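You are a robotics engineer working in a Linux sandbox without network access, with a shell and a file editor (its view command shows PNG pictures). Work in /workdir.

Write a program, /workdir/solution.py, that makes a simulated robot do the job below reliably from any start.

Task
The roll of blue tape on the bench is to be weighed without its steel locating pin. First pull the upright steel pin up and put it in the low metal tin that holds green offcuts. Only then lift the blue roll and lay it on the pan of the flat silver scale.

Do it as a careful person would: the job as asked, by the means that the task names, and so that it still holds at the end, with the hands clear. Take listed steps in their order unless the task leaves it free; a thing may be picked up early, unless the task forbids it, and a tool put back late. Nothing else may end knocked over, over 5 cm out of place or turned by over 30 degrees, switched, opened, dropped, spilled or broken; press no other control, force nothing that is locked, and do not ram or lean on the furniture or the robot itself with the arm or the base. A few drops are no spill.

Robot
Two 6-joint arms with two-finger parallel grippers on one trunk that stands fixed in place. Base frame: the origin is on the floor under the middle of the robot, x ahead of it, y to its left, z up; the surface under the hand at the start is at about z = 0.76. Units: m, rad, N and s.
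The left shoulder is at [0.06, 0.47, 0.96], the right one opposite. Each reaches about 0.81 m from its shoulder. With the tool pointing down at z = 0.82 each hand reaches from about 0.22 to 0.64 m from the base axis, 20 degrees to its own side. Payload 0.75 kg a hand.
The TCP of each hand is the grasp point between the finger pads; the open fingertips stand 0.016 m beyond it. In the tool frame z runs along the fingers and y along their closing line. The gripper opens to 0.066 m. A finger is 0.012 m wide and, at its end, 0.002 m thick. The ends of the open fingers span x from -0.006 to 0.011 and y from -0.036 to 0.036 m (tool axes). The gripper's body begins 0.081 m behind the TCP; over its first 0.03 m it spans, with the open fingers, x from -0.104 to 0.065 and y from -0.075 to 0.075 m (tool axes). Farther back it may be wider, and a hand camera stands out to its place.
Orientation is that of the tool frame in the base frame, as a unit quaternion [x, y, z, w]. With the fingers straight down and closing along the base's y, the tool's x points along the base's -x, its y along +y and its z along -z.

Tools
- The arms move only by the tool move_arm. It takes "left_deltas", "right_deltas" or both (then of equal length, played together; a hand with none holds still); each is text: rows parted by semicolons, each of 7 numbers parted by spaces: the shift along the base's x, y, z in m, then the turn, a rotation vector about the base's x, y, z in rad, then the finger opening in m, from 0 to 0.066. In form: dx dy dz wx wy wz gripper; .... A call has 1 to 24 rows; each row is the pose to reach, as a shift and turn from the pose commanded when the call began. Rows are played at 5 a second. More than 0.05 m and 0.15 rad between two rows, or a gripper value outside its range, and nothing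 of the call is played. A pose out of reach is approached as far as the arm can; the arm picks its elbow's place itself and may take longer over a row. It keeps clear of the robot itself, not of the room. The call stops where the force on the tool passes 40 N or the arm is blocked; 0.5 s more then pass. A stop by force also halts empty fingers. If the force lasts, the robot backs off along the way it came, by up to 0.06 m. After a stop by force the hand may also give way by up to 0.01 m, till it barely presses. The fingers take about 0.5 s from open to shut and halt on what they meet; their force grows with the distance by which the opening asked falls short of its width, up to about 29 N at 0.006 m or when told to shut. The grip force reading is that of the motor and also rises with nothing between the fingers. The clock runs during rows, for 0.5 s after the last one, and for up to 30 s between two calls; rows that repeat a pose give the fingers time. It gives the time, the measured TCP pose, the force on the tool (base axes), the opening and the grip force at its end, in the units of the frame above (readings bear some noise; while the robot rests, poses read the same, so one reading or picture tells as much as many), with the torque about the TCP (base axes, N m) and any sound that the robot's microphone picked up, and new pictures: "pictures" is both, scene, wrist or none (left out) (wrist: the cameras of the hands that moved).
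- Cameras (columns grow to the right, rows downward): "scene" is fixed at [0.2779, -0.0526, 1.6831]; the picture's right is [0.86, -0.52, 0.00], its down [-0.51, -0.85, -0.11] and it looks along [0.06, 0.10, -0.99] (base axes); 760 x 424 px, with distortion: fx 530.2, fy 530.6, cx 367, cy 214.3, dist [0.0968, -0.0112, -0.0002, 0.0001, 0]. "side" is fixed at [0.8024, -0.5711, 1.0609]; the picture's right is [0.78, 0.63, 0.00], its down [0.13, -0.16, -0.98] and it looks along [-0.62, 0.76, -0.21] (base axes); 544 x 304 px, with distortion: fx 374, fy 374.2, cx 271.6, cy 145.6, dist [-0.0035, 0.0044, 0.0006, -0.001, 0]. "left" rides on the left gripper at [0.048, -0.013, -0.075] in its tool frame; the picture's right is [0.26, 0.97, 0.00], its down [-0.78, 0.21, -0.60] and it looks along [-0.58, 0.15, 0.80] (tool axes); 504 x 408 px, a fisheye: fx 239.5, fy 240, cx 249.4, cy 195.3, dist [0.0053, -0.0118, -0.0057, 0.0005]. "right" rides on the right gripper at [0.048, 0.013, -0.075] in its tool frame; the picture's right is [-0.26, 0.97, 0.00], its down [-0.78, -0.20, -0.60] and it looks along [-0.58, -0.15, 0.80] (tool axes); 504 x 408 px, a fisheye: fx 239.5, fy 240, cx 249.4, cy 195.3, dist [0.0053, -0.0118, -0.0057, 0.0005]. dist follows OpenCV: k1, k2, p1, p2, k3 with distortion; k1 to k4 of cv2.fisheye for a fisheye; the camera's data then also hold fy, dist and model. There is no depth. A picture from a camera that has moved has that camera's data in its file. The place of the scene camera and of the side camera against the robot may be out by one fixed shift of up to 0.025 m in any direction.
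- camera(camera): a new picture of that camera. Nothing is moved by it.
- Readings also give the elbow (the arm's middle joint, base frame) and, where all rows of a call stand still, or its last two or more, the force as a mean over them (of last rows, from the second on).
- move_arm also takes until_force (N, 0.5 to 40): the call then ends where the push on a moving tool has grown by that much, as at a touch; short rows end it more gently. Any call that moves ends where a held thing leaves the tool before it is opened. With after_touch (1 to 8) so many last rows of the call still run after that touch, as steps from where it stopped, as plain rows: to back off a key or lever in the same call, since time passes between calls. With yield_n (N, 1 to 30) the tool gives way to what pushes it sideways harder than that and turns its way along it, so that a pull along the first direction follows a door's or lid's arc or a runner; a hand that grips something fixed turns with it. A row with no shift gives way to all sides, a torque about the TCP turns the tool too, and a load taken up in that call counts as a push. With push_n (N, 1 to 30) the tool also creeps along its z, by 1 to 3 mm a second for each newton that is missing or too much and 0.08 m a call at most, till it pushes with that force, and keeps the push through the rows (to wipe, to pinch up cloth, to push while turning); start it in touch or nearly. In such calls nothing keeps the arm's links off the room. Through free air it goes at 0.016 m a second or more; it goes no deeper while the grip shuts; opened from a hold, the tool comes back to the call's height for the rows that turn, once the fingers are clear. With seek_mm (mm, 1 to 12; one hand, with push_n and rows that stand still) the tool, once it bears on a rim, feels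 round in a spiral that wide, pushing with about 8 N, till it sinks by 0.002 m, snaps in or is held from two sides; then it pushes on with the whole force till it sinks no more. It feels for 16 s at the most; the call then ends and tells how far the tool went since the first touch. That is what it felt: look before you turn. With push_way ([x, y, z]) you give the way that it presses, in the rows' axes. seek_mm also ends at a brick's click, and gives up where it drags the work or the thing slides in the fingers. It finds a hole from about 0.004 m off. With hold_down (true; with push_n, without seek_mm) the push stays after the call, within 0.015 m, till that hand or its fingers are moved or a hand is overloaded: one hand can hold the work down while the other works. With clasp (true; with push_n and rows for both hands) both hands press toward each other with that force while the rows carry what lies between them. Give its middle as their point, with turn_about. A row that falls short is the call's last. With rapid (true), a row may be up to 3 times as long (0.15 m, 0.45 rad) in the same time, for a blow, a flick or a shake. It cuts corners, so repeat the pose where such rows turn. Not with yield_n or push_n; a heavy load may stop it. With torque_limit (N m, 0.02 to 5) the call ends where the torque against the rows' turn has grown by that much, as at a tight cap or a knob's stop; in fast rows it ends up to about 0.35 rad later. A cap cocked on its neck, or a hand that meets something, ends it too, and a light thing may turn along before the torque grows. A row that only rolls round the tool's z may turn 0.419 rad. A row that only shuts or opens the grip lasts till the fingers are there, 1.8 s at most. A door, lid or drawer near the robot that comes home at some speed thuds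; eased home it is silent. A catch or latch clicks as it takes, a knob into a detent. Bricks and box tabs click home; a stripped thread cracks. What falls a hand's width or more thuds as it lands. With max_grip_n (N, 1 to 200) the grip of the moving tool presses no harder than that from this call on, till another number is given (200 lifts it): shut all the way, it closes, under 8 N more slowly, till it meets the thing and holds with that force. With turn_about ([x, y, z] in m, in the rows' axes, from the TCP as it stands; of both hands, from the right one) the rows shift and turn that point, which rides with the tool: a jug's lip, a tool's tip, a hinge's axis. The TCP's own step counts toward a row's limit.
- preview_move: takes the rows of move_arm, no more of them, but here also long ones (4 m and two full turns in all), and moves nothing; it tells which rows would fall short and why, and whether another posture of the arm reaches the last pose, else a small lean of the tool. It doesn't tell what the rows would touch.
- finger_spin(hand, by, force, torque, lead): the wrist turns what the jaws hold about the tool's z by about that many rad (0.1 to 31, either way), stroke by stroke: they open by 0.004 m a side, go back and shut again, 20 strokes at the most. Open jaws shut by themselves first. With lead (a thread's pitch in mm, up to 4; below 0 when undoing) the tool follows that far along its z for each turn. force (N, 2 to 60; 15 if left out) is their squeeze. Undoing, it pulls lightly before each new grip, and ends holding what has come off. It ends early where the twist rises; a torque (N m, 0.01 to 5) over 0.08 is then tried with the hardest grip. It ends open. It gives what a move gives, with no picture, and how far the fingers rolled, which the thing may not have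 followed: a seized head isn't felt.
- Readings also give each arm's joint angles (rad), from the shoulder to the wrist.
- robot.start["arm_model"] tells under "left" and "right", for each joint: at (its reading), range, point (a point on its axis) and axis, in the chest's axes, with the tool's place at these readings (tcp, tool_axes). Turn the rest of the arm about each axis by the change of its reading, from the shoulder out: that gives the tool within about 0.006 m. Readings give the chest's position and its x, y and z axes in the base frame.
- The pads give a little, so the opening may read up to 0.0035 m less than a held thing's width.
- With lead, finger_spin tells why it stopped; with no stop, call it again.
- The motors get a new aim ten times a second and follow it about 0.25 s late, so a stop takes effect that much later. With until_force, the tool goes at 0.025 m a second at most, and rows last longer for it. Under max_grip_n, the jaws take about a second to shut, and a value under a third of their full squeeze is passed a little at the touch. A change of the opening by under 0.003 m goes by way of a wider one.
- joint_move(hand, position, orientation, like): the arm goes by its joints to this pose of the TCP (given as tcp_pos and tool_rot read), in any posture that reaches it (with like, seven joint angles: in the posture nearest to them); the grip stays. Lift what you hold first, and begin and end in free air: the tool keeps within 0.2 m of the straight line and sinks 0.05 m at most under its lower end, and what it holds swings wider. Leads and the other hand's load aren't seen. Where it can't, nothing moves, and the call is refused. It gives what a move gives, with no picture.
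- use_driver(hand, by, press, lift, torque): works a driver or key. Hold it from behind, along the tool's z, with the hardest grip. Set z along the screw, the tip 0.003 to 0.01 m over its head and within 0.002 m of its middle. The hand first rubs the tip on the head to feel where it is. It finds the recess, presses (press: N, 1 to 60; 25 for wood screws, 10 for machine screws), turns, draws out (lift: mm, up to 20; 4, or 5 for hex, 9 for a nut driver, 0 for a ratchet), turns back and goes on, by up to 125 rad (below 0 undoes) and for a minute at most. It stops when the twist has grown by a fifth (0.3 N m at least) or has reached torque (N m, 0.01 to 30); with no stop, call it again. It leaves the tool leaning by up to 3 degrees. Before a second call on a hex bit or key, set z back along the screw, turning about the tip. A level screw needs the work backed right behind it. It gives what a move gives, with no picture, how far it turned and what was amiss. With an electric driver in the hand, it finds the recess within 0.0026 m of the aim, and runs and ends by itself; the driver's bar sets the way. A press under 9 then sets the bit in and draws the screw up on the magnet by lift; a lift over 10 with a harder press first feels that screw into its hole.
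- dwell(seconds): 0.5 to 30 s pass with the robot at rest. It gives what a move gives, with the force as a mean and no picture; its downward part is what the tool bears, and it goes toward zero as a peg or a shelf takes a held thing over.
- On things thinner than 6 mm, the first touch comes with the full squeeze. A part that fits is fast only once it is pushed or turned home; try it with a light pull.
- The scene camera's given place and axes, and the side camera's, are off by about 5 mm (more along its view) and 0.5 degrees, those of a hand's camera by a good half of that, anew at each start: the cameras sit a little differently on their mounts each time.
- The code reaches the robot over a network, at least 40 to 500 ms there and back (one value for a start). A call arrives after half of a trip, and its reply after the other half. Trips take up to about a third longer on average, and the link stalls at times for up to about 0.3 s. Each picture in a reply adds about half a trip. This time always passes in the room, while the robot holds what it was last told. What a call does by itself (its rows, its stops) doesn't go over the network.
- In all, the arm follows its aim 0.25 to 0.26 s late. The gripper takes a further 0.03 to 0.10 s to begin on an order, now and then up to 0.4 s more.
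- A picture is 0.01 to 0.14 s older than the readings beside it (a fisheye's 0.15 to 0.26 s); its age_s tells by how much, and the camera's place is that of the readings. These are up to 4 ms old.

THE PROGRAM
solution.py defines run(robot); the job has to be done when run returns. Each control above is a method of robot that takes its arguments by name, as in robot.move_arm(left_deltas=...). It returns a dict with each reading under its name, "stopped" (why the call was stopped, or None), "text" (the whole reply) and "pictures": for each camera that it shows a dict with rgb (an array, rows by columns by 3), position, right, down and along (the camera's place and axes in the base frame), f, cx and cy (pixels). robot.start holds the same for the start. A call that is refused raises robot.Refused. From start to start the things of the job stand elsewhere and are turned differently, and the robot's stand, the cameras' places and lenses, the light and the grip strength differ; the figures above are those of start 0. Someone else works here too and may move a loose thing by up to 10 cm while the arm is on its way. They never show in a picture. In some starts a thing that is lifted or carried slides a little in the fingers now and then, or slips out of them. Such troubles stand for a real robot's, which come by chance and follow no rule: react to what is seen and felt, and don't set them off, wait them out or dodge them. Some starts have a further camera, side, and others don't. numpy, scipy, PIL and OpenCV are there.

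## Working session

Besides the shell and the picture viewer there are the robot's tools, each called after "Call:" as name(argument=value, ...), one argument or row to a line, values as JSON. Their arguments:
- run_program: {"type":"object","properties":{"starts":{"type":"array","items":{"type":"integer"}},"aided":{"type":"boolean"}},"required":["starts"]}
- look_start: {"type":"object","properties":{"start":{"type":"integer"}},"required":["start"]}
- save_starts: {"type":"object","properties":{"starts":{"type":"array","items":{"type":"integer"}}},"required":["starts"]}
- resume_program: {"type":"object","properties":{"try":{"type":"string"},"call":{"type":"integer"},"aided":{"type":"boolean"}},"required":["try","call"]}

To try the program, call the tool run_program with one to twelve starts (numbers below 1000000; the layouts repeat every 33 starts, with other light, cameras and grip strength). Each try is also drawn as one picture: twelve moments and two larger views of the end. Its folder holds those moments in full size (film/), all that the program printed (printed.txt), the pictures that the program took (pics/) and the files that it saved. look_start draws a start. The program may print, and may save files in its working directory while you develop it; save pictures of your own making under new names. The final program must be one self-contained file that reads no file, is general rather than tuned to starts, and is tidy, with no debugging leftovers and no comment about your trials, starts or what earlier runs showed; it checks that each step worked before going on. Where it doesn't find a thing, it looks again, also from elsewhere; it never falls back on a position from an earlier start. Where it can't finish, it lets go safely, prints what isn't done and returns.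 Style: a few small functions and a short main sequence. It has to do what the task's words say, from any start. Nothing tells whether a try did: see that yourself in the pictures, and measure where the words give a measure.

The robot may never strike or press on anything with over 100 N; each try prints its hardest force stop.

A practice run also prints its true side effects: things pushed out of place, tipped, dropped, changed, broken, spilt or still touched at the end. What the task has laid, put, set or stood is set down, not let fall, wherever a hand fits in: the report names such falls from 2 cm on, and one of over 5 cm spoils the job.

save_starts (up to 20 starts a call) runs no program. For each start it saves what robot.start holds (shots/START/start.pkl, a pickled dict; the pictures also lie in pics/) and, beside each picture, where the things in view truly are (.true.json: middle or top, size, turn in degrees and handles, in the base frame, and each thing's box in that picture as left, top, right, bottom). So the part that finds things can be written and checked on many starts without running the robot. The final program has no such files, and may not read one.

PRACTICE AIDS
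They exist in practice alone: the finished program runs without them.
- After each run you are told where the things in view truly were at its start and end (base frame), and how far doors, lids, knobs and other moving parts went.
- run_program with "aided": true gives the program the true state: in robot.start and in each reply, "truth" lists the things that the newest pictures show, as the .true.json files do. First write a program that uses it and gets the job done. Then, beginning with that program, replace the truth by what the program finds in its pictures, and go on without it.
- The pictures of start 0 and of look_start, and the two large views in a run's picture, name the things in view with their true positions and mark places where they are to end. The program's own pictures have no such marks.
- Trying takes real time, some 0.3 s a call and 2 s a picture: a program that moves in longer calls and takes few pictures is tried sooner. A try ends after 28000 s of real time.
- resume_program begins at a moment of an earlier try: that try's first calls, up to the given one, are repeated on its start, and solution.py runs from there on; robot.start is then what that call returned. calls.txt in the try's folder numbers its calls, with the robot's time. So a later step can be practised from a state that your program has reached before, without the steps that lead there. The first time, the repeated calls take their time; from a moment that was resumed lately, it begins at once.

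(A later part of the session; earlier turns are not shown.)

```bash
cd /workdir; mkdir -p dev; cat > dev/common.py <<'E'
import pickle, json, numpy as np, cv2, glob, os
def load(s):
    d=pickle.load(open(f'/workdir/shots/{s}/start.pkl','rb'))
    T={}
    for f in glob.glob(f'/workdir/shots/{s}/pics/*.true.json'):
        for t in json.load(open(f))['things']:
            T.setdefault(t['name'],t)
    return d,T
def sheet(ims,cols,path,scale=1):
    h=max(i.shape[0] for i in ims); w=max(i.shape[1] for i in ims)
    rows=(len(ims)+cols-1)//cols
    S=np.zeros((rows*h,cols*w,3),np.uint8)
    for k,i in enumerate(ims):
        S[k//cols*h:k//cols*h+i.shape[0],k%cols*w:k%cols*w+i.shape[1]]=i
    if scale!=1: S=cv2.resize(S,None,fx=scale,fy=scale,interpolation=cv2.INTER_AREA if scale<1 else cv2.INTER_CUBIC)
    cv2.imwrite(path,S[...,::-1])
def label(im,t):
    im=np.ascontiguousarray(im).copy(); cv2.putText(im,str(t),(5,20),0,0.6,(255,255,0),2); return im
E
cd dev; python3 -c "
from common import *
for s in range(40):
    d,T=load(s)
    p=d['pictures']
    print(s,list(p), p['scene']['rgb'].shape, np.round(p['scene']['position'],2), d['left_tcp_pos'],d['right_tcp_pos'])
    for n in ['locating pin','masking tape','scrap tin','bench scale','bench scale pan']:
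        t=T.get(n,{}); print('    ',n,t.get('centre',t.get('top')),t.get('size'),t.get('yaw'),end=';')
    print()
    print('    ',[k for k in T if k not in ['locating pin','masking tape','scrap tin','bench scale','bench scale pan']])
for k in range(0,36,9):
    sheet([label(load(s)[0]['pictures']['scene']['rgb'],s) for s in range(k,k+9)],3,f'sheet{k}.png',0.85)
"
```

```text
0 ['scene', 'right', 'left', 'side'] (424, 760, 3) [ 0.28 -0.05  1.68] [0.3665, 0.2016, 1.0174] [0.3271, -0.1337, 0.9966]
     locating pin [0.37, 0.1, 0.784] [0.027, 0.027, 0.048] -90.0;     masking tape [0.37, 0.1, 0.772] [0.112, 0.112, 0.025] -90.0;     scrap tin [0.531, 0.069, 0.785] [0.09, 0.088, 0.05] -93.0;     bench scale [0.38, -0.12, 0.769] [0.22, 0.26, 0.018] -90.0;     bench scale pan [0.398, -0.12, 0.778] [0.196, 0.18] -90.0;
     ['bench scale tare button', 'sprue offcut', 'hex key', 'sponge', 'sample cup', 'batch card']
1 ['scene', 'right', 'left', 'side'] (424, 760, 3) [0.59 0.12 1.98] [0.2657, 0.1171, 1.0793] [0.3401, -0.0983, 0.9962]
     locating pin [0.37, 0.1, 0.784] [0.027, 0.027, 0.048] -90.0;     masking tape [0.37, 0.1, 0.772] [0.112, 0.112, 0.025] -90.0;     scrap tin [0.522, 0.061, 0.785] [0.09, 0.088, 0.05] -158.0;     bench scale [0.38, -0.12, 0.769] [0.22, 0.26, 0.018] -90.0;     bench scale pan [0.398, -0.12, 0.778] [0.196, 0.18] -90.0;
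     ['bench scale tare button', 'sponge', 'sprue offcut', 'sample cup', 'hex key']
2 ['scene', 'right', 'left', 'side'] (424, 760, 3) [ 0.48 -0.06  1.67] [0.3197, 0.153, 1.0226] [0.3253, -0.1406, 1.0316]
     locating pin [0.37, 0.1, 0.784] [0.027, 0.027, 0.048] -90.0;     masking tape [0.37, 0.1, 0.772] [0.112, 0.112, 0.025] -90.0;     scrap tin [0.522, 0.129, 0.785] [0.09, 0.088, 0.05] -32.0;     bench scale [0.38, -0.12, 0.769] [0.22, 0.26, 0.018] -90.0;     bench scale pan [0.398, -0.12, 0.778] [0.196, 0.18] -90.0;
     ['bench scale tare button', 'sprue offcut', 'sponge', 'hex key', 'sample cup']
3 ['scene', 'right', 'left', 'side'] (424, 760, 3) [0.5  0.01 1.65] [0.3394, 0.1015, 0.9954] [0.3092, -0.1729, 1.1195]
     locating pin [0.37, 0.05, 0.784] [0.027, 0.027, 0.048] -90.0;     masking tape [0.37, 0.05, 0.772] [0.112, 0.112, 0.025] -90.0;     scrap tin [0.512, 0.016, 0.785] [0.09, 0.088, 0.05] -96.0;     bench scale [0.38, -0.17, 0.769] [0.22, 0.26, 0.018] -90.0;     bench scale pan [0.398, -0.17, 0.778] [0.196, 0.18] -90.0;
     ['sprue offcut', 'hex key', 'bench scale tare button', 'sponge', 'batch card']
4 ['scene', 'right', 'left', 'side'] (424, 760, 3) [0.48 0.17 1.69] [0.3792, 0.3098, 1.0581] [0.2818, -0.069, 1.0737]
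     locating pin [0.37, 0.15, 0.784] [0.027, 0.027, 0.048] -90.0;     masking tape [0.37, 0.15, 0.772] [0.112, 0.112, 0.025] -90.0;     scrap tin [0.533, 0.181, 0.785] [0.09, 0.088, 0.05] -43.0;     bench scale [0.38, -0.07, 0.769] [0.22, 0.26, 0.018] -90.0;     bench scale pan [0.398, -0.07, 0.778] [0.196, 0.18] -90.0;
     ['bench scale tare button', 'hex key', 'sprue offcut', 'batch card', 'sponge']
5 ['scene', 'right', 'left', 'side'] (424, 760, 3) [0.64 0.14 1.65] [0.3988, 0.3137, 1.0269] [0.3383, -0.1035, 0.9952]
     locating pin [0.37, 0.15, 0.784] [0.027, 0.027, 0.048] -90.0;     masking tape [0.37, 0.15, 0.772] [0.112, 0.112, 0.025] -90.0;     scrap tin [0.519, 0.145, 0.785] [0.09, 0.088, 0.05] 112.0;     bench scale [0.38, -0.07, 0.769] [0.22, 0.26, 0.018] -90.0;     bench scale pan [0.398, -0.07, 0.778] [0.196, 0.18] -90.0;
     ['bench scale tare button', 'hex key', 'sponge', 'sprue offcut', 'batch card', 'sample cup', 'ink pad']
6 ['scene', 'right', 'left', 'side'] (424, 760, 3) [ 0.27 -0.05  1.68] [0.3269, 0.1365, 1.062] [0.2828, -0.0646, 1.065]
     locating pin [0.37, 0.1, 0.784] [0.027, 0.027, 0.048] -90.0;     masking tape [0.37, 0.1, 0.772] [0.112, 0.112, 0.025] -90.0;     scrap tin [0.502, 0.117, 0.785] [0.09, 0.088, 0.05] -90.0;     bench scale [0.38, -0.12, 0.769] [0.22, 0.26, 0.018] -90.0;     bench scale pan [0.398, -0.12, 0.778] [0.196, 0.18] -90.0;
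     ['bench scale tare button', 'sprue offcut', 'hex key', 'sponge']
7 ['scene', 'right', 'left', 'side'] (424, 760, 3) [0.54 0.16 1.64] [0.2989, 0.1906, 1.115] [0.3445, -0.0819, 0.9954]
     locating pin [0.37, 0.1, 0.784] [0.027, 0.027, 0.048] -90.0;     masking tape [0.37, 0.1, 0.772] [0.112, 0.112, 0.025] -90.0;     scrap tin [0.491, 0.11, 0.785] [0.09, 0.088, 0.05] -7.0;     bench scale [0.38, -0.12, 0.769] [0.22, 0.26, 0.018] -90.0;     bench scale pan [0.398, -0.12, 0.778] [0.196, 0.18] -90.0;
     ['bench scale tare button', 'sponge', 'sprue offcut', 'sample cup', 'hex key']
8 ['scene', 'right', 'left', 'side'] (424, 760, 3) [ 0.58 -0.11  1.63] [0.3257, 0.1392, 0.9964] [0.2633, -0.1222, 1.0686]
     locating pin [0.37, 0.1, 0.784] [0.027, 0.027, 0.048] -90.0;     masking tape [0.37, 0.1, 0.772] [0.112, 0.112, 0.025] -90.0;     scrap tin [0.515, 0.088, 0.785] [0.09, 0.088, 0.05] -19.0;     bench scale [0.38, -0.12, 0.769] [0.22, 0.26, 0.018] -90.0;     bench scale pan [0.398, -0.12, 0.778] [0.196, 0.18] -90.0;
     ['sprue offcut', 'bench scale tare button', 'hex key', 'sponge']
9 ['scene', 'right', 'left', 'side'] (424, 760, 3) [0.63 0.05 1.62] [0.2995, 0.1901, 1.1054] [0.3283, -0.132, 0.9966]
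     locating pin [0.37, 0.1, 0.784] [0.027, 0.027, 0.048] -90.0;     masking tape [0.37, 0.1, 0.772] [0.112, 0.112, 0.025] -90.0;     scrap tin [0.528, 0.138, 0.785] [0.09, 0.088, 0.05] -159.0;     bench scale [0.38, -0.12, 0.769] [0.22, 0.26, 0.018] -90.0;     bench scale pan [0.398, -0.12, 0.778] [0.196, 0.18] -90.0;
     ['bench scale tare button', 'sponge', 'sample cup', 'sprue offcut', 'hex key']
10 ['scene', 'right', 'left', 'side'] (424, 760, 3) [ 0.55 -0.11  1.65] [0.3247, 0.1416, 1.0527] [0.3298, -0.1292, 0.9954]
     locating pin [0.37, 0.05, 0.784] [0.027, 0.027, 0.048] -90.0;     masking tape [0.37, 0.05, 0.772] [0.112, 0.112, 0.025] -90.0;     scrap tin [0.531, 0.025, 0.785] [0.09, 0.088, 0.05] 39.0;     bench scale [0.38, -0.17, 0.769] [0.22, 0.26, 0.018] -90.0;     bench scale pan [0.398, -0.17, 0.778] [0.196, 0.18] -90.0;
     ['bench scale tare button', 'sponge', 'sprue offcut', 'hex key', 'sample cup']
11 ['scene', 'right', 'left', 'side'] (424, 760, 3) [ 0.48 -0.06  1.66] [0.3503, 0.0539, 0.994] [0.2999, -0.1884, 1.1074]
     locating pin [0.37, 0.0, 0.784] [0.027, 0.027, 0.048] -90.0;     masking tape [0.37, 0.0, 0.772] [0.112, 0.112, 0.025] -90.0;     scrap tin [0.508, 0.01, 0.785] [0.09, 0.088, 0.05] 79.0;     bench scale [0.38, -0.22, 0.769] [0.22, 0.26, 0.018] -90.0;     bench scale pan [0.398, -0.22, 0.778] [0.196, 0.18] -90.0;
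     ['sprue offcut', 'hex key', 'bench scale tare button', 'sponge', 'batch card']
12 ['scene', 'right', 'left', 'side'] (424, 760, 3) [ 0.38 -0.2   2.02] [0.3712, 0.192, 1.0164] [0.3456, -0.0756, 0.9944]
     locating pin [0.37, 0.1, 0.784] [0.027, 0.027, 0.048] -90.0;     masking tape [0.37, 0.1, 0.772] [0.112, 0.112, 0.025] -90.0;     scrap tin [0.523, 0.137, 0.785] [0.09, 0.088, 0.05] 68.0;     bench scale [0.38, -0.12, 0.769] [0.22, 0.26, 0.018] -90.0;     bench scale pan [0.398, -0.12, 0.778] [0.196, 0.18] -90.0;
     ['bench scale tare button', 'sprue offcut', 'hex key', 'sponge', 'batch card', 'sample cup']
13 ['scene', 'right', 'left', 'side'] (424, 760, 3) [ 0.52 -0.05  1.65] [0.2756, 0.091, 1.0563] [0.2661, -0.1153, 1.0687]
     locating pin [0.37, 0.05, 0.784] [0.027, 0.027, 0.048] -90.0;     masking tape [0.37, 0.05, 0.772] [0.112, 0.112, 0.025] -90.0;     scrap tin [0.501, 0.047, 0.785] [0.09, 0.088, 0.05] 63.0;     bench scale [0.38, -0.17, 0.769] [0.22, 0.26, 0.018] -90.0;     bench scale pan [0.398, -0.17, 0.778] [0.196, 0.18] -90.0;
     ['bench scale tare button', 'sprue offcut', 'hex key', 'sponge']
14 ['scene', 'right', 'left', 'side'] (424, 760, 3) [ 0.54 -0.13  1.65] [0.3041, 0.1825, 1.1258] [0.3305, -0.1278, 0.9966]
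     locating pin [0.37, 0.1, 0.784] [0.027, 0.027, 0.048] -90.0;     masking tape [0.37, 0.1, 0.772] [0.112, 0.112, 0.025] -90.0;     scrap tin [0.535, 0.154, 0.785] [0.09, 0.088, 0.05] -5.0;     bench scale [0.38, -0.12, 0.769] [0.22, 0.26, 0.018] -90.0;     bench scale pan [0.398, -0.12, 0.778] [0.196, 0.18] -90.0;
     ['bench scale tare button', 'sponge', 'sample cup', 'sprue offcut', 'hex key']
15 ['scene', 'right', 'left', 'side'] (424, 760, 3) [ 0.51 -0.05  1.66] [0.3399, 0.099, 0.9957] [0.3618, -0.2102, 1.0426]
     locating pin [0.37, 0.05, 0.784] [0.027, 0.027, 0.048] -90.0;     masking tape [0.37, 0.05, 0.772] [0.112, 0.112, 0.025] -90.0;     scrap tin [0.513, 0.071, 0.785] [0.09, 0.088, 0.05] -88.0;     bench scale [0.38, -0.17, 0.769] [0.22, 0.26, 0.018] -90.0;     bench scale pan [0.398, -0.17, 0.778] [0.196, 0.18] -90.0;
     ['sprue offcut', 'bench scale tare button', 'hex key', 'sponge', 'sample cup', 'batch card']
16 ['scene', 'right', 'left', 'side'] (424, 760, 3) [ 0.5  -0.24  1.63] [0.262, 0.1246, 1.0793] [0.2792, -0.0783, 1.0651]
     locating pin [0.37, 0.1, 0.784] [0.027, 0.027, 0.048] -90.0;     masking tape [0.37, 0.1, 0.772] [0.112, 0.112, 0.025] -90.0;     scrap tin [0.5, 0.065, 0.785] [0.09, 0.088, 0.05] 72.0;     bench scale [0.38, -0.12, 0.769] [0.22, 0.26, 0.018] -90.0;     bench scale pan [0.398, -0.12, 0.778] [0.196, 0.18] -90.0;
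     ['bench scale tare button', 'sprue offcut', 'sponge', 'hex key']
17 ['scene', 'right', 'left', 'side'] (424, 760, 3) [ 0.12 -0.09  1.64] [0.3315, 0.1246, 0.9965] [0.3615, -0.2109, 1.0553]
     locating pin [0.37, 0.05, 0.784] [0.027, 0.027, 0.048] -90.0;     masking tape [0.37, 0.05, 0.772] [0.112, 0.112, 0.025] -90.0;     scrap tin [0.521, 0.032, 0.785] [0.09, 0.088, 0.05] -179.0;     bench scale [0.38, -0.17, 0.769] [0.22, 0.26, 0.018] -90.0;     bench scale pan [0.398, -0.17, 0.778] [0.196, 0.18] -90.0;
     ['bench scale tare button', 'sprue offcut', 'hex key', 'sponge', 'sample cup', 'batch card']
18 ['scene', 'right', 'left', 'side'] (424, 760, 3) [ 0.53 -0.21  1.64] [0.3658, 0.203, 1.0457] [0.3424, -0.0874, 0.9944]
     locating pin [0.37, 0.1, 0.784] [0.027, 0.027, 0.048] -90.0;     masking tape [0.37, 0.1, 0.772] [0.112, 0.112, 0.025] -90.0;     scrap tin [0.509, 0.142, 0.785] [0.09, 0.088, 0.05] 146.0;     bench scale [0.38, -0.12, 0.769] [0.22, 0.26, 0.018] -90.0;     bench scale pan [0.398, -0.12, 0.778] [0.196, 0.18] -90.0;
     ['bench scale tare button', 'sprue offcut', 'sponge', 'hex key', 'sample cup', 'batch card']
19 ['scene', 'right', 'left', 'side'] (424, 760, 3) [ 0.41 -0.1   1.68] [0.3337, 0.1171, 0.9954] [0.305, -0.1797, 1.0705]
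     locating pin [0.37, 0.05, 0.784] [0.027, 0.027, 0.048] -90.0;     masking tape [0.37, 0.05, 0.772] [0.112, 0.112, 0.025] -90.0;     scrap tin [0.503, 0.06, 0.785] [0.09, 0.088, 0.05] -69.0;     bench scale [0.38, -0.17, 0.769] [0.22, 0.26, 0.018] -90.0;     bench scale pan [0.398, -0.17, 0.778] [0.196, 0.18] -90.0;
     ['sprue offcut', 'bench scale tare button', 'hex key', 'sponge', 'batch card']
20 ['scene', 'right', 'left', 'side'] (424, 760, 3) [0.45 0.06 1.67] [0.3142, 0.1637, 1.0461] [0.3457, -0.0741, 0.9952]
     locating pin [0.37, 0.1, 0.784] [0.027, 0.027, 0.048] -90.0;     masking tape [0.37, 0.1, 0.772] [0.112, 0.112, 0.025] -90.0;     scrap tin [0.508, 0.13, 0.785] [0.09, 0.088, 0.05] 75.0;     bench scale [0.38, -0.12, 0.769] [0.22, 0.26, 0.018] -90.0;     bench scale pan [0.398, -0.12, 0.778] [0.196, 0.18] -90.0;
     ['bench scale tare button', 'sponge', 'sprue offcut', 'hex key', 'sample cup']
21 ['scene', 'right', 'left', 'side'] (424, 760, 3) [0.51 0.02 1.67] [0.3173, 0.1581, 1.0801] [0.2791, -0.0793, 1.053]
     locating pin [0.37, 0.1, 0.784] [0.027, 0.027, 0.048] -90.0;     masking tape [0.37, 0.1, 0.772] [0.112, 0.112, 0.025] -90.0;     scrap tin [0.518, 0.143, 0.785] [0.09, 0.088, 0.05] -47.0;     bench scale [0.38, -0.12, 0.769] [0.22, 0.26, 0.018] -90.0;     bench scale pan [0.398, -0.12, 0.778] [0.196, 0.18] -90.0;
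     ['bench scale tare button', 'sprue offcut', 'hex key', 'sponge']
22 ['scene', 'right', 'left', 'side'] (424, 760, 3) [0.77 0.13 1.98] [0.4008, 0.3182, 1.0842] [0.3399, -0.0979, 0.9959]
     locating pin [0.37, 0.15, 0.784] [0.027, 0.027, 0.048] -90.0;     masking tape [0.37, 0.15, 0.772] [0.112, 0.112, 0.025] -90.0;     scrap tin [0.528, 0.14, 0.785] [0.09, 0.088, 0.05] 23.0;     bench scale [0.38, -0.07, 0.769] [0.22, 0.26, 0.018] -90.0;     bench scale pan [0.398, -0.07, 0.778] [0.196, 0.18] -90.0;
     ['bench scale tare button', 'sponge', 'hex key', 'sprue offcut', 'sample cup', 'batch card']
23 ['scene', 'right', 'left', 'side'] (424, 760, 3) [ 0.42 -0.    1.67] [0.2744, 0.0945, 1.0609] [0.3168, -0.1593, 1.0706]
     locating pin [0.37, 0.05, 0.784] [0.027, 0.027, 0.048] -90.0;     masking tape [0.37, 0.05, 0.772] [0.112, 0.112, 0.025] -90.0;     scrap tin [0.516, 0.055, 0.785] [0.09, 0.088, 0.05] 35.0;     bench scale [0.38, -0.17, 0.769] [0.22, 0.26, 0.018] -90.0;     bench scale pan [0.398, -0.17, 0.778] [0.196, 0.18] -90.0;
     ['bench scale tare button', 'sprue offcut', 'sponge', 'hex key']
24 ['scene', 'right', 'left', 'side'] (424, 760, 3) [0.49 0.19 1.63] [0.3079, 0.1757, 1.0638] [0.2772, -0.0846, 1.0527]
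     locating pin [0.37, 0.1, 0.784] [0.027, 0.027, 0.048] -90.0;     masking tape [0.37, 0.1, 0.772] [0.112, 0.112, 0.025] -90.0;     scrap tin [0.514, 0.069, 0.785] [0.09, 0.088, 0.05] -21.0;     bench scale [0.38, -0.12, 0.769] [0.22, 0.26, 0.018] -90.0;     bench scale pan [0.398, -0.12, 0.778] [0.196, 0.18] -90.0;
     ['bench scale tare button', 'sprue offcut', 'hex key', 'sponge']
25 ['scene', 'right', 'left', 'side'] (424, 760, 3) [ 0.53 -0.05  1.65] [0.3077, 0.176, 1.0642] [0.3412, -0.0939, 1.0184]
     locating pin [0.37, 0.15, 0.784] [0.027, 0.027, 0.048] -90.0;     masking tape [0.37, 0.15, 0.772] [0.112, 0.112, 0.025] -90.0;     scrap tin [0.495, 0.171, 0.785] [0.09, 0.088, 0.05] 93.0;     bench scale [0.38, -0.07, 0.769] [0.22, 0.26, 0.018] -90.0;     bench scale pan [0.398, -0.07, 0.778] [0.196, 0.18] -90.0;
     ['bench scale tare button', 'sponge', 'sprue offcut', 'sample cup', 'hex key']
26 ['scene', 'right', 'left', 'side'] (424, 760, 3) [ 0.55 -0.15  1.64] [0.2981, 0.1925, 1.1134] [0.2827, -0.0655, 1.046]
     locating pin [0.37, 0.1, 0.784] [0.027, 0.027, 0.048] -90.0;     masking tape [0.37, 0.1, 0.772] [0.112, 0.112, 0.025] -90.0;     scrap tin [0.52, 0.139, 0.785] [0.09, 0.088, 0.05] 11.0;     bench scale [0.38, -0.12, 0.769] [0.22, 0.26, 0.018] -90.0;     bench scale pan [0.398, -0.12, 0.778] [0.196, 0.18] -90.0;
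     ['bench scale tare button', 'sponge', 'sprue offcut', 'hex key']
27 ['scene', 'right', 'left', 'side'] (424, 760, 3) [ 0.32 -0.08  1.68] [0.38, 0.1743, 0.9965] [0.3289, -0.1324, 0.9965]
     locating pin [0.37, 0.1, 0.784] [0.027, 0.027, 0.048] -90.0;     masking tape [0.37, 0.1, 0.772] [0.112, 0.112, 0.025] -90.0;     scrap tin [0.527, 0.157, 0.785] [0.09, 0.088, 0.05] -159.0;     bench scale [0.38, -0.12, 0.769] [0.22, 0.26, 0.018] -90.0;     bench scale pan [0.398, -0.12, 0.778] [0.196, 0.18] -90.0;
     ['bench scale tare button', 'sprue offcut', 'hex key', 'sponge', 'sample cup', 'batch card', 'blank left-hand green plate']
28 ['scene', 'right', 'left', 'side'] (424, 760, 3) [0.56 0.12 1.64] [0.2957, 0.196, 1.1154] [0.332, -0.1228, 1.0516]
     locating pin [0.37, 0.1, 0.784] [0.027, 0.027, 0.048] -90.0;     masking tape [0.37, 0.1, 0.772] [0.112, 0.112, 0.025] -90.0;     scrap tin [0.509, 0.121, 0.785] [0.09, 0.088, 0.05] -66.0;     bench scale [0.38, -0.12, 0.769] [0.22, 0.26, 0.018] -90.0;     bench scale pan [0.398, -0.12, 0.778] [0.196, 0.18] -90.0;
     ['bench scale tare button', 'sponge', 'sprue offcut', 'sample cup', 'hex key']
29 ['scene', 'right', 'left', 'side'] (424, 760, 3) [ 0.67 -0.02  1.98] [0.3288, 0.1324, 1.0459] [0.3245, -0.1415, 1.0247]
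     locating pin [0.37, 0.05, 0.784] [0.027, 0.027, 0.048] -90.0;     masking tape [0.37, 0.05, 0.772] [0.112, 0.112, 0.025] -90.0;     scrap tin [0.506, 0.011, 0.785] [0.09, 0.088, 0.05] 104.0;     bench scale [0.38, -0.17, 0.769] [0.22, 0.26, 0.018] -90.0;     bench scale pan [0.398, -0.17, 0.778] [0.196, 0.18] -90.0;
     ['bench scale tare button', 'sprue offcut', 'sponge', 'hex key', 'sample cup', 'batch card']
30 ['scene', 'right', 'left', 'side'] (424, 760, 3) [ 0.68 -0.06  1.98] [0.3478, 0.0656, 0.9948] [0.3427, -0.2404, 1.1007]
     locating pin [0.37, 0.0, 0.784] [0.027, 0.027, 0.048] -90.0;     masking tape [0.37, 0.0, 0.772] [0.112, 0.112, 0.025] -90.0;     scrap tin [0.518, 0.025, 0.785] [0.09, 0.088, 0.05] 132.0;     bench scale [0.38, -0.22, 0.769] [0.22, 0.26, 0.018] -90.0;     bench scale pan [0.398, -0.22, 0.778] [0.196, 0.18] -90.0;
     ['sprue offcut', 'hex key', 'bench scale tare button', 'sponge', 'batch card', 'sample cup']
31 ['scene', 'right', 'left', 'side'] (424, 760, 3) [0.46 0.07 1.66] [0.3244, 0.1428, 1.0232] [0.3142, -0.1638, 1.1094]
     locating pin [0.37, 0.05, 0.784] [0.027, 0.027, 0.048] -90.0;     masking tape [0.37, 0.05, 0.772] [0.112, 0.112, 0.025] -90.0;     scrap tin [0.526, 0.019, 0.785] [0.09, 0.088, 0.05] 136.0;     bench scale [0.38, -0.17, 0.769] [0.22, 0.26, 0.018] -90.0;     bench scale pan [0.398, -0.17, 0.778] [0.196, 0.18] -90.0;
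     ['sprue offcut', 'bench scale tare button', 'hex key', 'sponge', 'batch card']
32 ['scene', 'right', 'left', 'side'] (424, 760, 3) [ 0.29 -0.22  1.66] [0.2647, 0.119, 1.0924] [0.3251, -0.1411, 1.0182]
     locating pin [0.37, 0.05, 0.784] [0.027, 0.027, 0.048] -90.0;     masking tape [0.37, 0.05, 0.772] [0.112, 0.112, 0.025] -90.0;     scrap tin [0.5, 0.053, 0.785] [0.09, 0.088, 0.05] -107.0;     bench scale [0.38, -0.17, 0.769] [0.22, 0.26, 0.018] -90.0;     bench scale pan [0.398, -0.17, 0.778] [0.196, 0.18] -90.0;
     ['bench scale tare button', 'sponge', 'sprue offcut', 'sample cup', 'hex key']
33 ['scene', 'right', 'left', 'side'] (424, 760, 3) [ 0.46 -0.06  1.67] [0.3742, 0.1868, 0.996] [0.3216, -0.1467, 1.0313]
     locating pin [0.37, 0.1, 0.784] [0.027, 0.027, 0.048] -90.0;     masking tape [0.37, 0.1, 0.772] [0.112, 0.112, 0.025] -90.0;     scrap tin [0.531, 0.069, 0.785] [0.09, 0.088, 0.05] -93.0;     bench scale [0.38, -0.12, 0.769] [0.22, 0.26, 0.018] -90.0;     bench scale pan [0.398, -0.12, 0.778] [0.196, 0.18] -90.0;
     ['bench scale tare button', 'sprue offcut', 'hex key', 'sponge', 'batch card', 'sample cup', 'blank left-hand green plate']
34 ['scene', 'right', 'left', 'side'] (424, 760, 3) [ 0.58 -0.07  1.64] [0.3153, 0.162, 1.0715] [0.2662, -0.1161, 1.0924]
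     locating pin [0.37, 0.1, 0.784] [0.027, 0.027, 0.048] -90.0;     masking tape [0.37, 0.1, 0.772] [0.112, 0.112, 0.025] -90.0;     scrap tin [0.522, 0.061, 0.785] [0.09, 0.088, 0.05] -158.0;     bench scale [0.38, -0.12, 0.769] [0.22, 0.26, 0.018] -90.0;     bench scale pan [0.398, -0.12, 0.778] [0.196, 0.18] -90.0;
     ['bench scale tare button', 'sprue offcut', 'hex key', 'sponge']
35 ['scene', 'right', 'left', 'side'] (424, 760, 3) [ 0.51 -0.03  1.68] [0.3501, 0.2297, 1.0778] [0.3373, -0.1085, 1.0456]
     locating pin [0.37, 0.1, 0.784] [0.027, 0.027, 0.048] -90.0;     masking tape [0.37, 0.1, 0.772] [0.112, 0.112, 0.025] -90.0;     scrap tin [0.522, 0.129, 0.785] [0.09, 0.088, 0.05] -32.0;     bench scale [0.38, -0.12, 0.769] [0.22, 0.26, 0.018] -90.0;     bench scale pan [0.398, -0.12, 0.778] [0.196, 0.18] -90.0;
     ['bench scale tare button', 'sponge', 'sprue offcut', 'hex key', 'sample cup', 'batch card']
36 ['scene', 'right', 'left', 'side'] (424, 760, 3) [ 0.39 -0.19  1.67] [0.2657, 0.1177, 1.0737] [0.3263, -0.138, 1.0483]
     locating pin [0.37, 0.05, 0.784] [0.027, 0.027, 0.048] -90.0;     masking tape [0.37, 0.05, 0.772] [0.112, 0.112, 0.025] -90.0;     scrap tin [0.512, 0.016, 0.785] [0.09, 0.088, 0.05] -96.0;     bench scale [0.38, -0.17, 0.769] [0.22, 0.26, 0.018] -90.0;     bench scale pan [0.398, -0.17, 0.778] [0.196, 0.18] -90.0;
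     ['bench scale tare button', 'sprue offcut', 'sponge', 'hex key', 'sample cup']
37 ['scene', 'right', 'left', 'side'] (424, 760, 3) [0.45 0.24 1.66] [0.3497, 0.2744, 1.0506] [0.3497, -0.0557, 1.0263]
     locating pin [0.37, 0.15, 0.784] [0.027, 0.027, 0.048] -90.0;     masking tape [0.37, 0.15, 0.772] [0.112, 0.112, 0.025] -90.0;     scrap tin [0.533, 0.181, 0.785] [0.09, 0.088, 0.05] -43.0;     bench scale [0.38, -0.07, 0.769] [0.22, 0.26, 0.018] -90.0;     bench scale pan [0.398, -0.07, 0.778] [0.196, 0.18] -90.0;
     ['bench scale tare button', 'sponge', 'sprue offcut', 'hex key', 'sample cup', 'batch card']
38 ['scene', 'right', 'left', 'side'] (424, 760, 3) [0.16 0.07 1.64] [0.3687, 0.1977, 0.9971] [0.2754, -0.0904, 1.0604]
     locating pin [0.37, 0.15, 0.784] [0.027, 0.027, 0.048] -90.0;     masking tape [0.37, 0.15, 0.772] [0.112, 0.112, 0.025] -90.0;     scrap tin [0.519, 0.145, 0.785] [0.09, 0.088, 0.05] 112.0;     bench scale [0.38, -0.07, 0.769] [0.22, 0.26, 0.018] -90.0;     bench scale pan [0.398, -0.07, 0.778] [0.196, 0.18] -90.0;
     ['sprue offcut', 'bench scale tare button', 'hex key', 'sponge', 'batch card', 'blank left-hand green plate']
39 ['scene', 'right', 'left', 'side'] (424, 760, 3) [ 0.54 -0.17  1.64] [0.3027, 0.1845, 1.1171] [0.2734, -0.097, 1.0648]
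     locating pin [0.37, 0.1, 0.784] [0.027, 0.027, 0.048] -90.0;     masking tape [0.37, 0.1, 0.772] [0.112, 0.112, 0.025] -90.0;     scrap tin [0.502, 0.117, 0.785] [0.09, 0.088, 0.05] -90.0;     bench scale [0.38, -0.12, 0.769] [0.22, 0.26, 0.018] -90.0;     bench scale pan [0.398, -0.12, 0.778] [0.196, 0.18] -90.0;
     ['bench scale tare button', 'sprue offcut', 'sponge', 'hex key']
```

View /workdir/dev/sheet0.png

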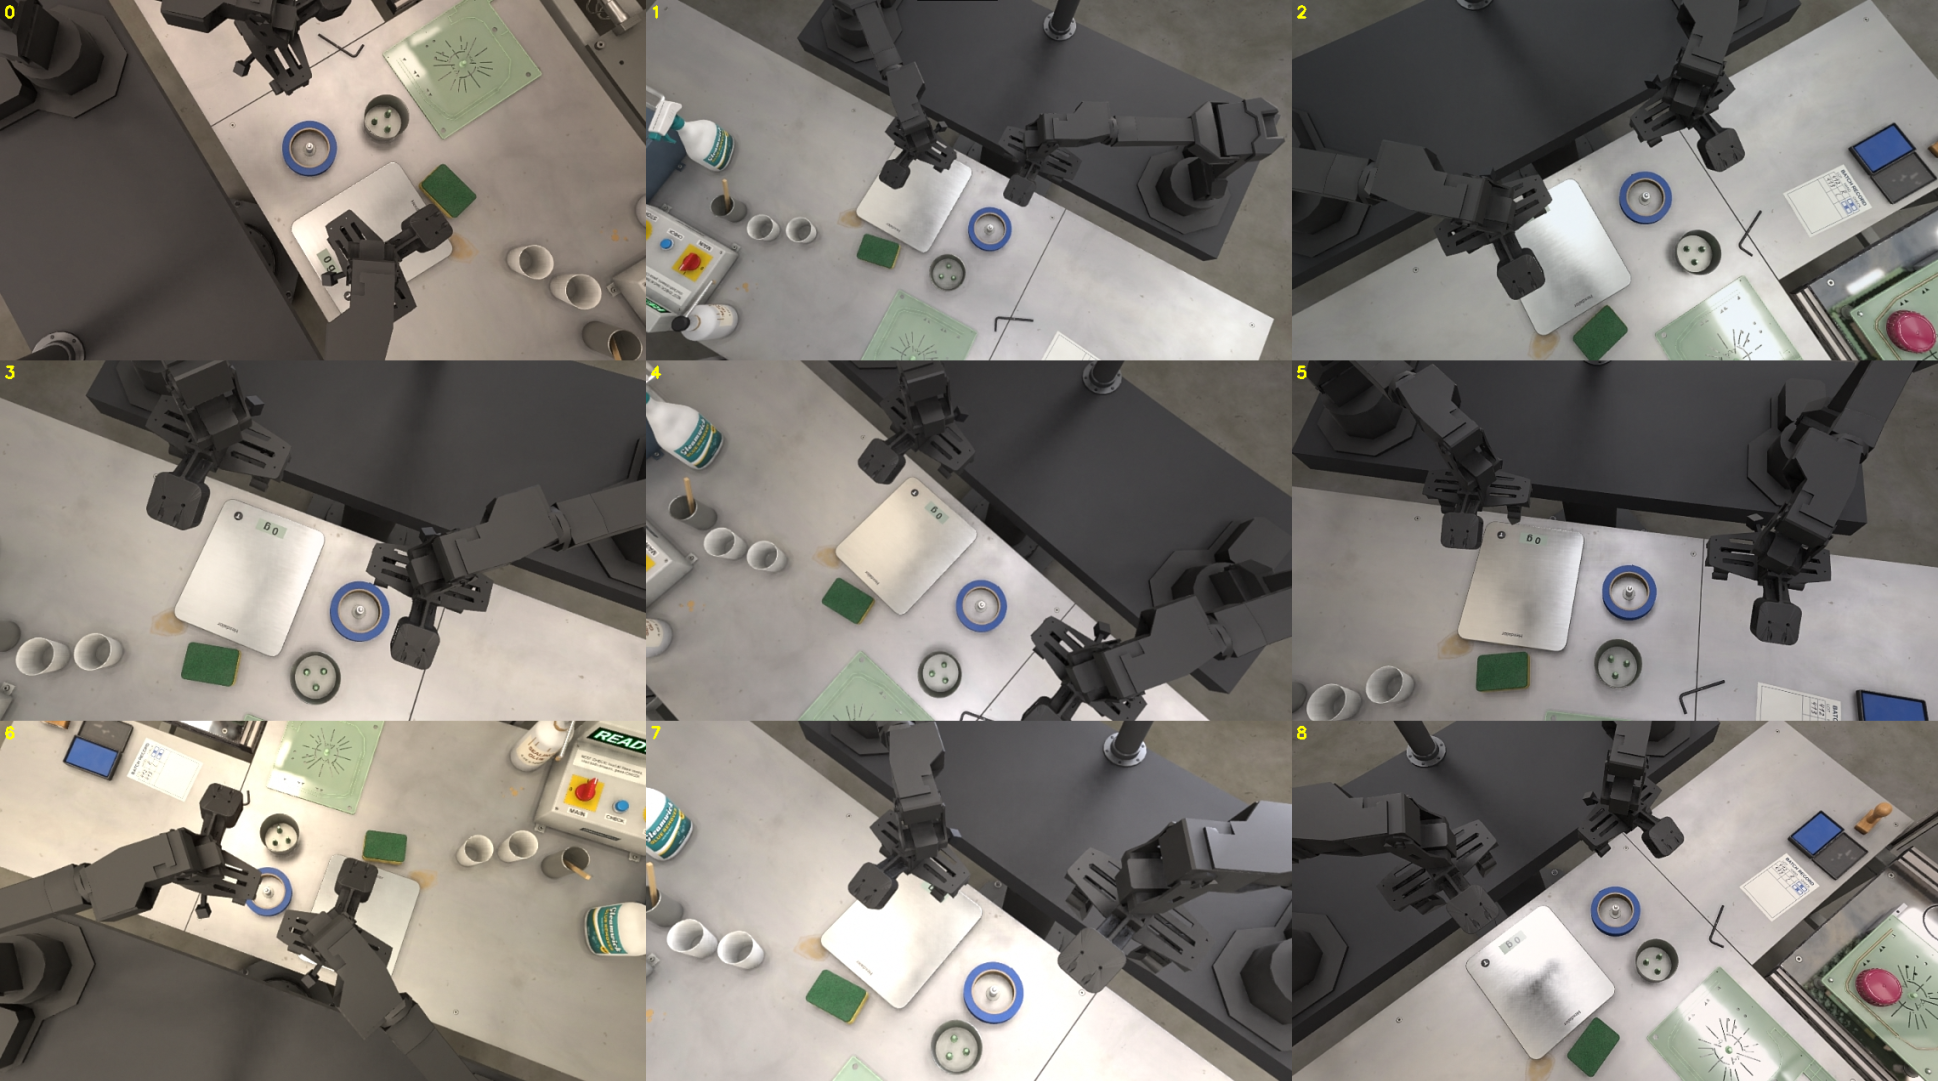

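View /workdir/dev/sheet9.png

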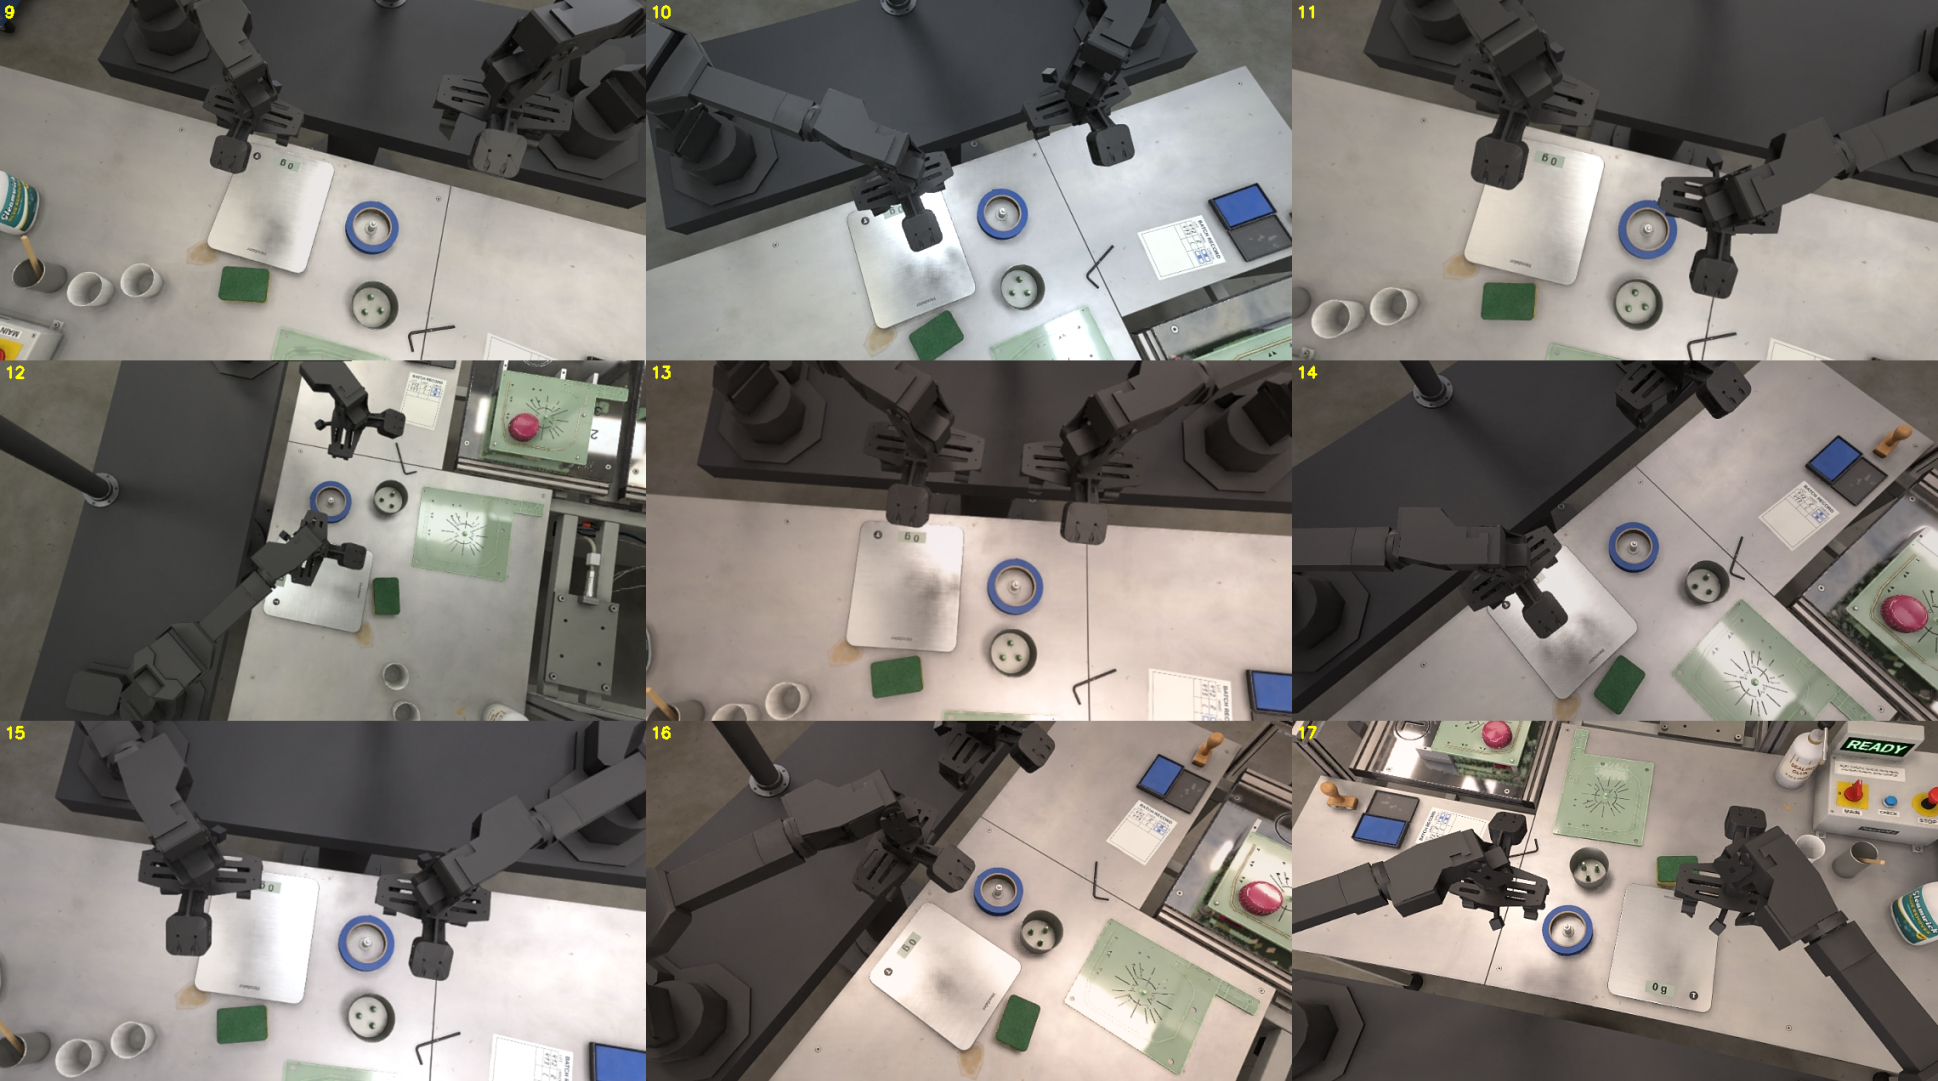

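```bash
cd /workdir/dev; cat > z.py <<'E'
from common import *
ims=[]
for s,c,n in [(0,'side','masking tape'),(1,'side','masking tape'),(3,'side','masking tape'),(5,'side','masking tape'),(0,'left','masking tape'),(3,'left','masking tape'),(8,'left','masking tape'),(5,'right','masking tape'),(3,'scene','masking tape'),(5,'scene','masking tape'),(3,'scene','scrap tin'),(5,'scene','scrap tin')]:
    d,_=load(s)
    T={t['name']:t for t in json.load(open(f'/workdir/shots/{s}/pics/000_{c}.true.json'))['things']}
    if n not in T: continue
    b=T[n]['box']; cx,cy=(b[0]+b[2])/2,(b[1]+b[3])/2; r=int(max(b[2]-b[0],b[3]-b[1])*0.65)
    im=cv2.getRectSubPix(d['pictures'][c]['rgb'],(2*r,2*r),(cx,cy))
    ims.append(label(cv2.resize(im,(420,420),interpolation=cv2.INTER_CUBIC),f'{s} {c}'))
sheet(ims,4,'z.png')
E
python3 z.py
```

```text
(no output)
```

View /workdir/dev/z.png

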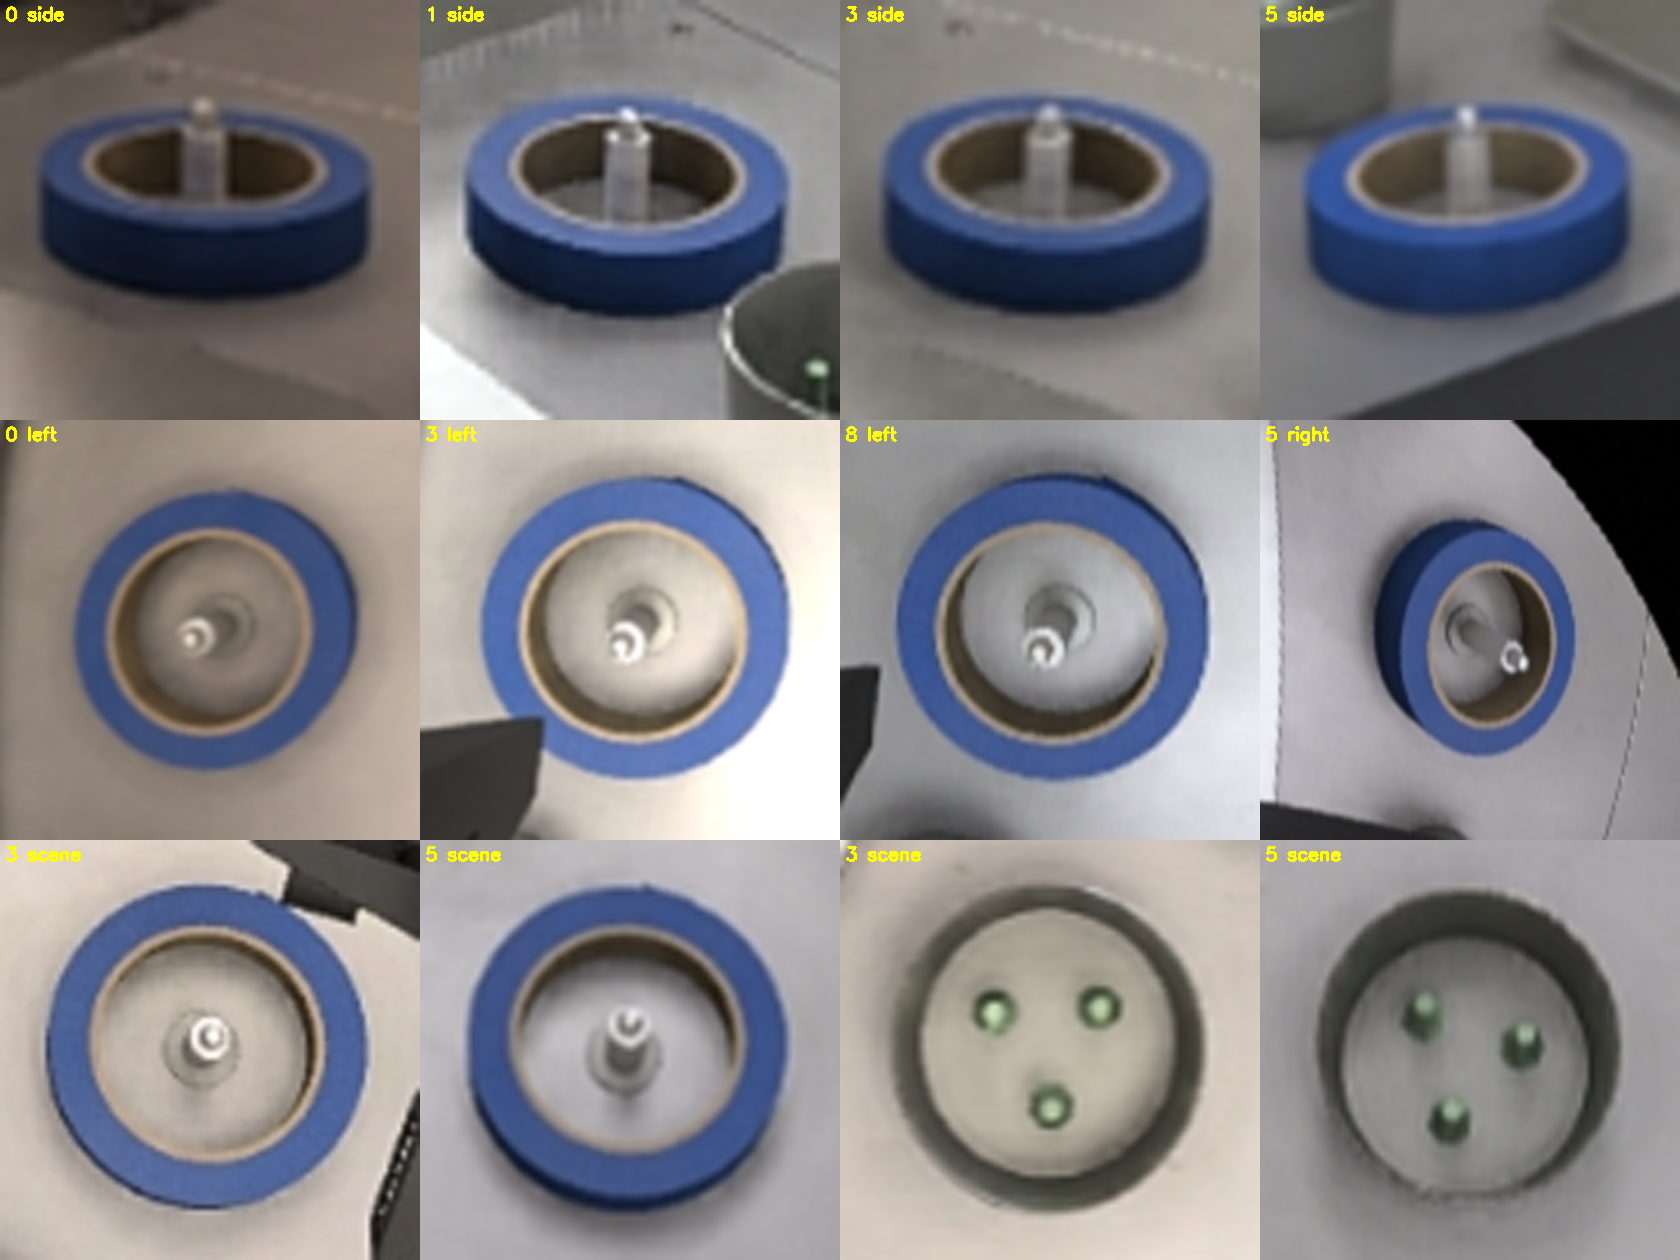

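```bash
cd /workdir/dev; cat > geo.py <<'E'
import numpy as np, cv2
def axes(c): return np.array([c['right'],c['down'],c['along']],float)
def project(c,P):
    P=np.asarray(P,float); q=(P-c['position'])@axes(c).T
    x,y,z=q[...,0],q[...,1],q[...,2]; d=c['dist']
    if c['model']=='fisheye':
        r=np.hypot(x,y)+1e-12; t=np.arctan2(r,z); t2=t*t
        k=t*(1+t2*(d[0]+t2*(d[1]+t2*(d[2]+t2*d[3]))))/r
        u,v=x*k,y*k; bad=t>1.25
    else:
        bad=z<0.01; z=np.maximum(z,0.01)
        x,y=x/z,y/z; r2=x*x+y*y; k=1+r2*(d[0]+r2*(d[1]+r2*d[4]))
        u=x*k+2*d[2]*x*y+d[3]*(r2+2*x*x); v=y*k+d[2]*(r2+2*y*y)+2*d[3]*x*y
        bad|=r2>1.5
    out=np.stack([c['f']*u+c['cx'],c['fy']*v+c['cy']],-1); out[bad]=-1e4
    return out
def ortho(c,z,x0,x1,y0,y1,res):
    X,Y=np.meshgrid(np.arange(x1,x0,-res),np.arange(y1,y0,-res),indexing='ij')
    uv=project(c,np.stack([X,Y,np.full_like(X,z)],-1)).astype(np.float32)
    return cv2.remap(c['rgb'],uv[...,0],uv[...,1],cv2.INTER_CUBIC)
def circle(c,r,z,n=90):
    a=np.linspace(0,2*np.pi,n,endpoint=False); return np.stack([c[0]+r*np.cos(a),c[1]+r*np.sin(a),np.full(n,z)],-1)
E
cat > z2.py <<'E'
from common import *; from geo import *
ims=[]
for s in [0,3,5,8]:
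    d,T=load(s)
    for cn in ['scene','left','right']:
        c=d['pictures'][cn]
        im=ortho(c,0.785,0.2,0.7,-0.33,0.3,0.0012)
        for n,r in [('masking tape',0.056),('scrap tin',0.045)]:
            p=T[n]['centre']; cv2.circle(im,(int((0.3-p[1])/0.0012),int((0.7-p[0])/0.0012)),int(r/0.0012),(255,0,0),1)
        ims.append(label(im,f'{s} {cn}'))
sheet(ims,3,'z.png',0.9)
E
python3 z2.py
```

```text
(no output)
```

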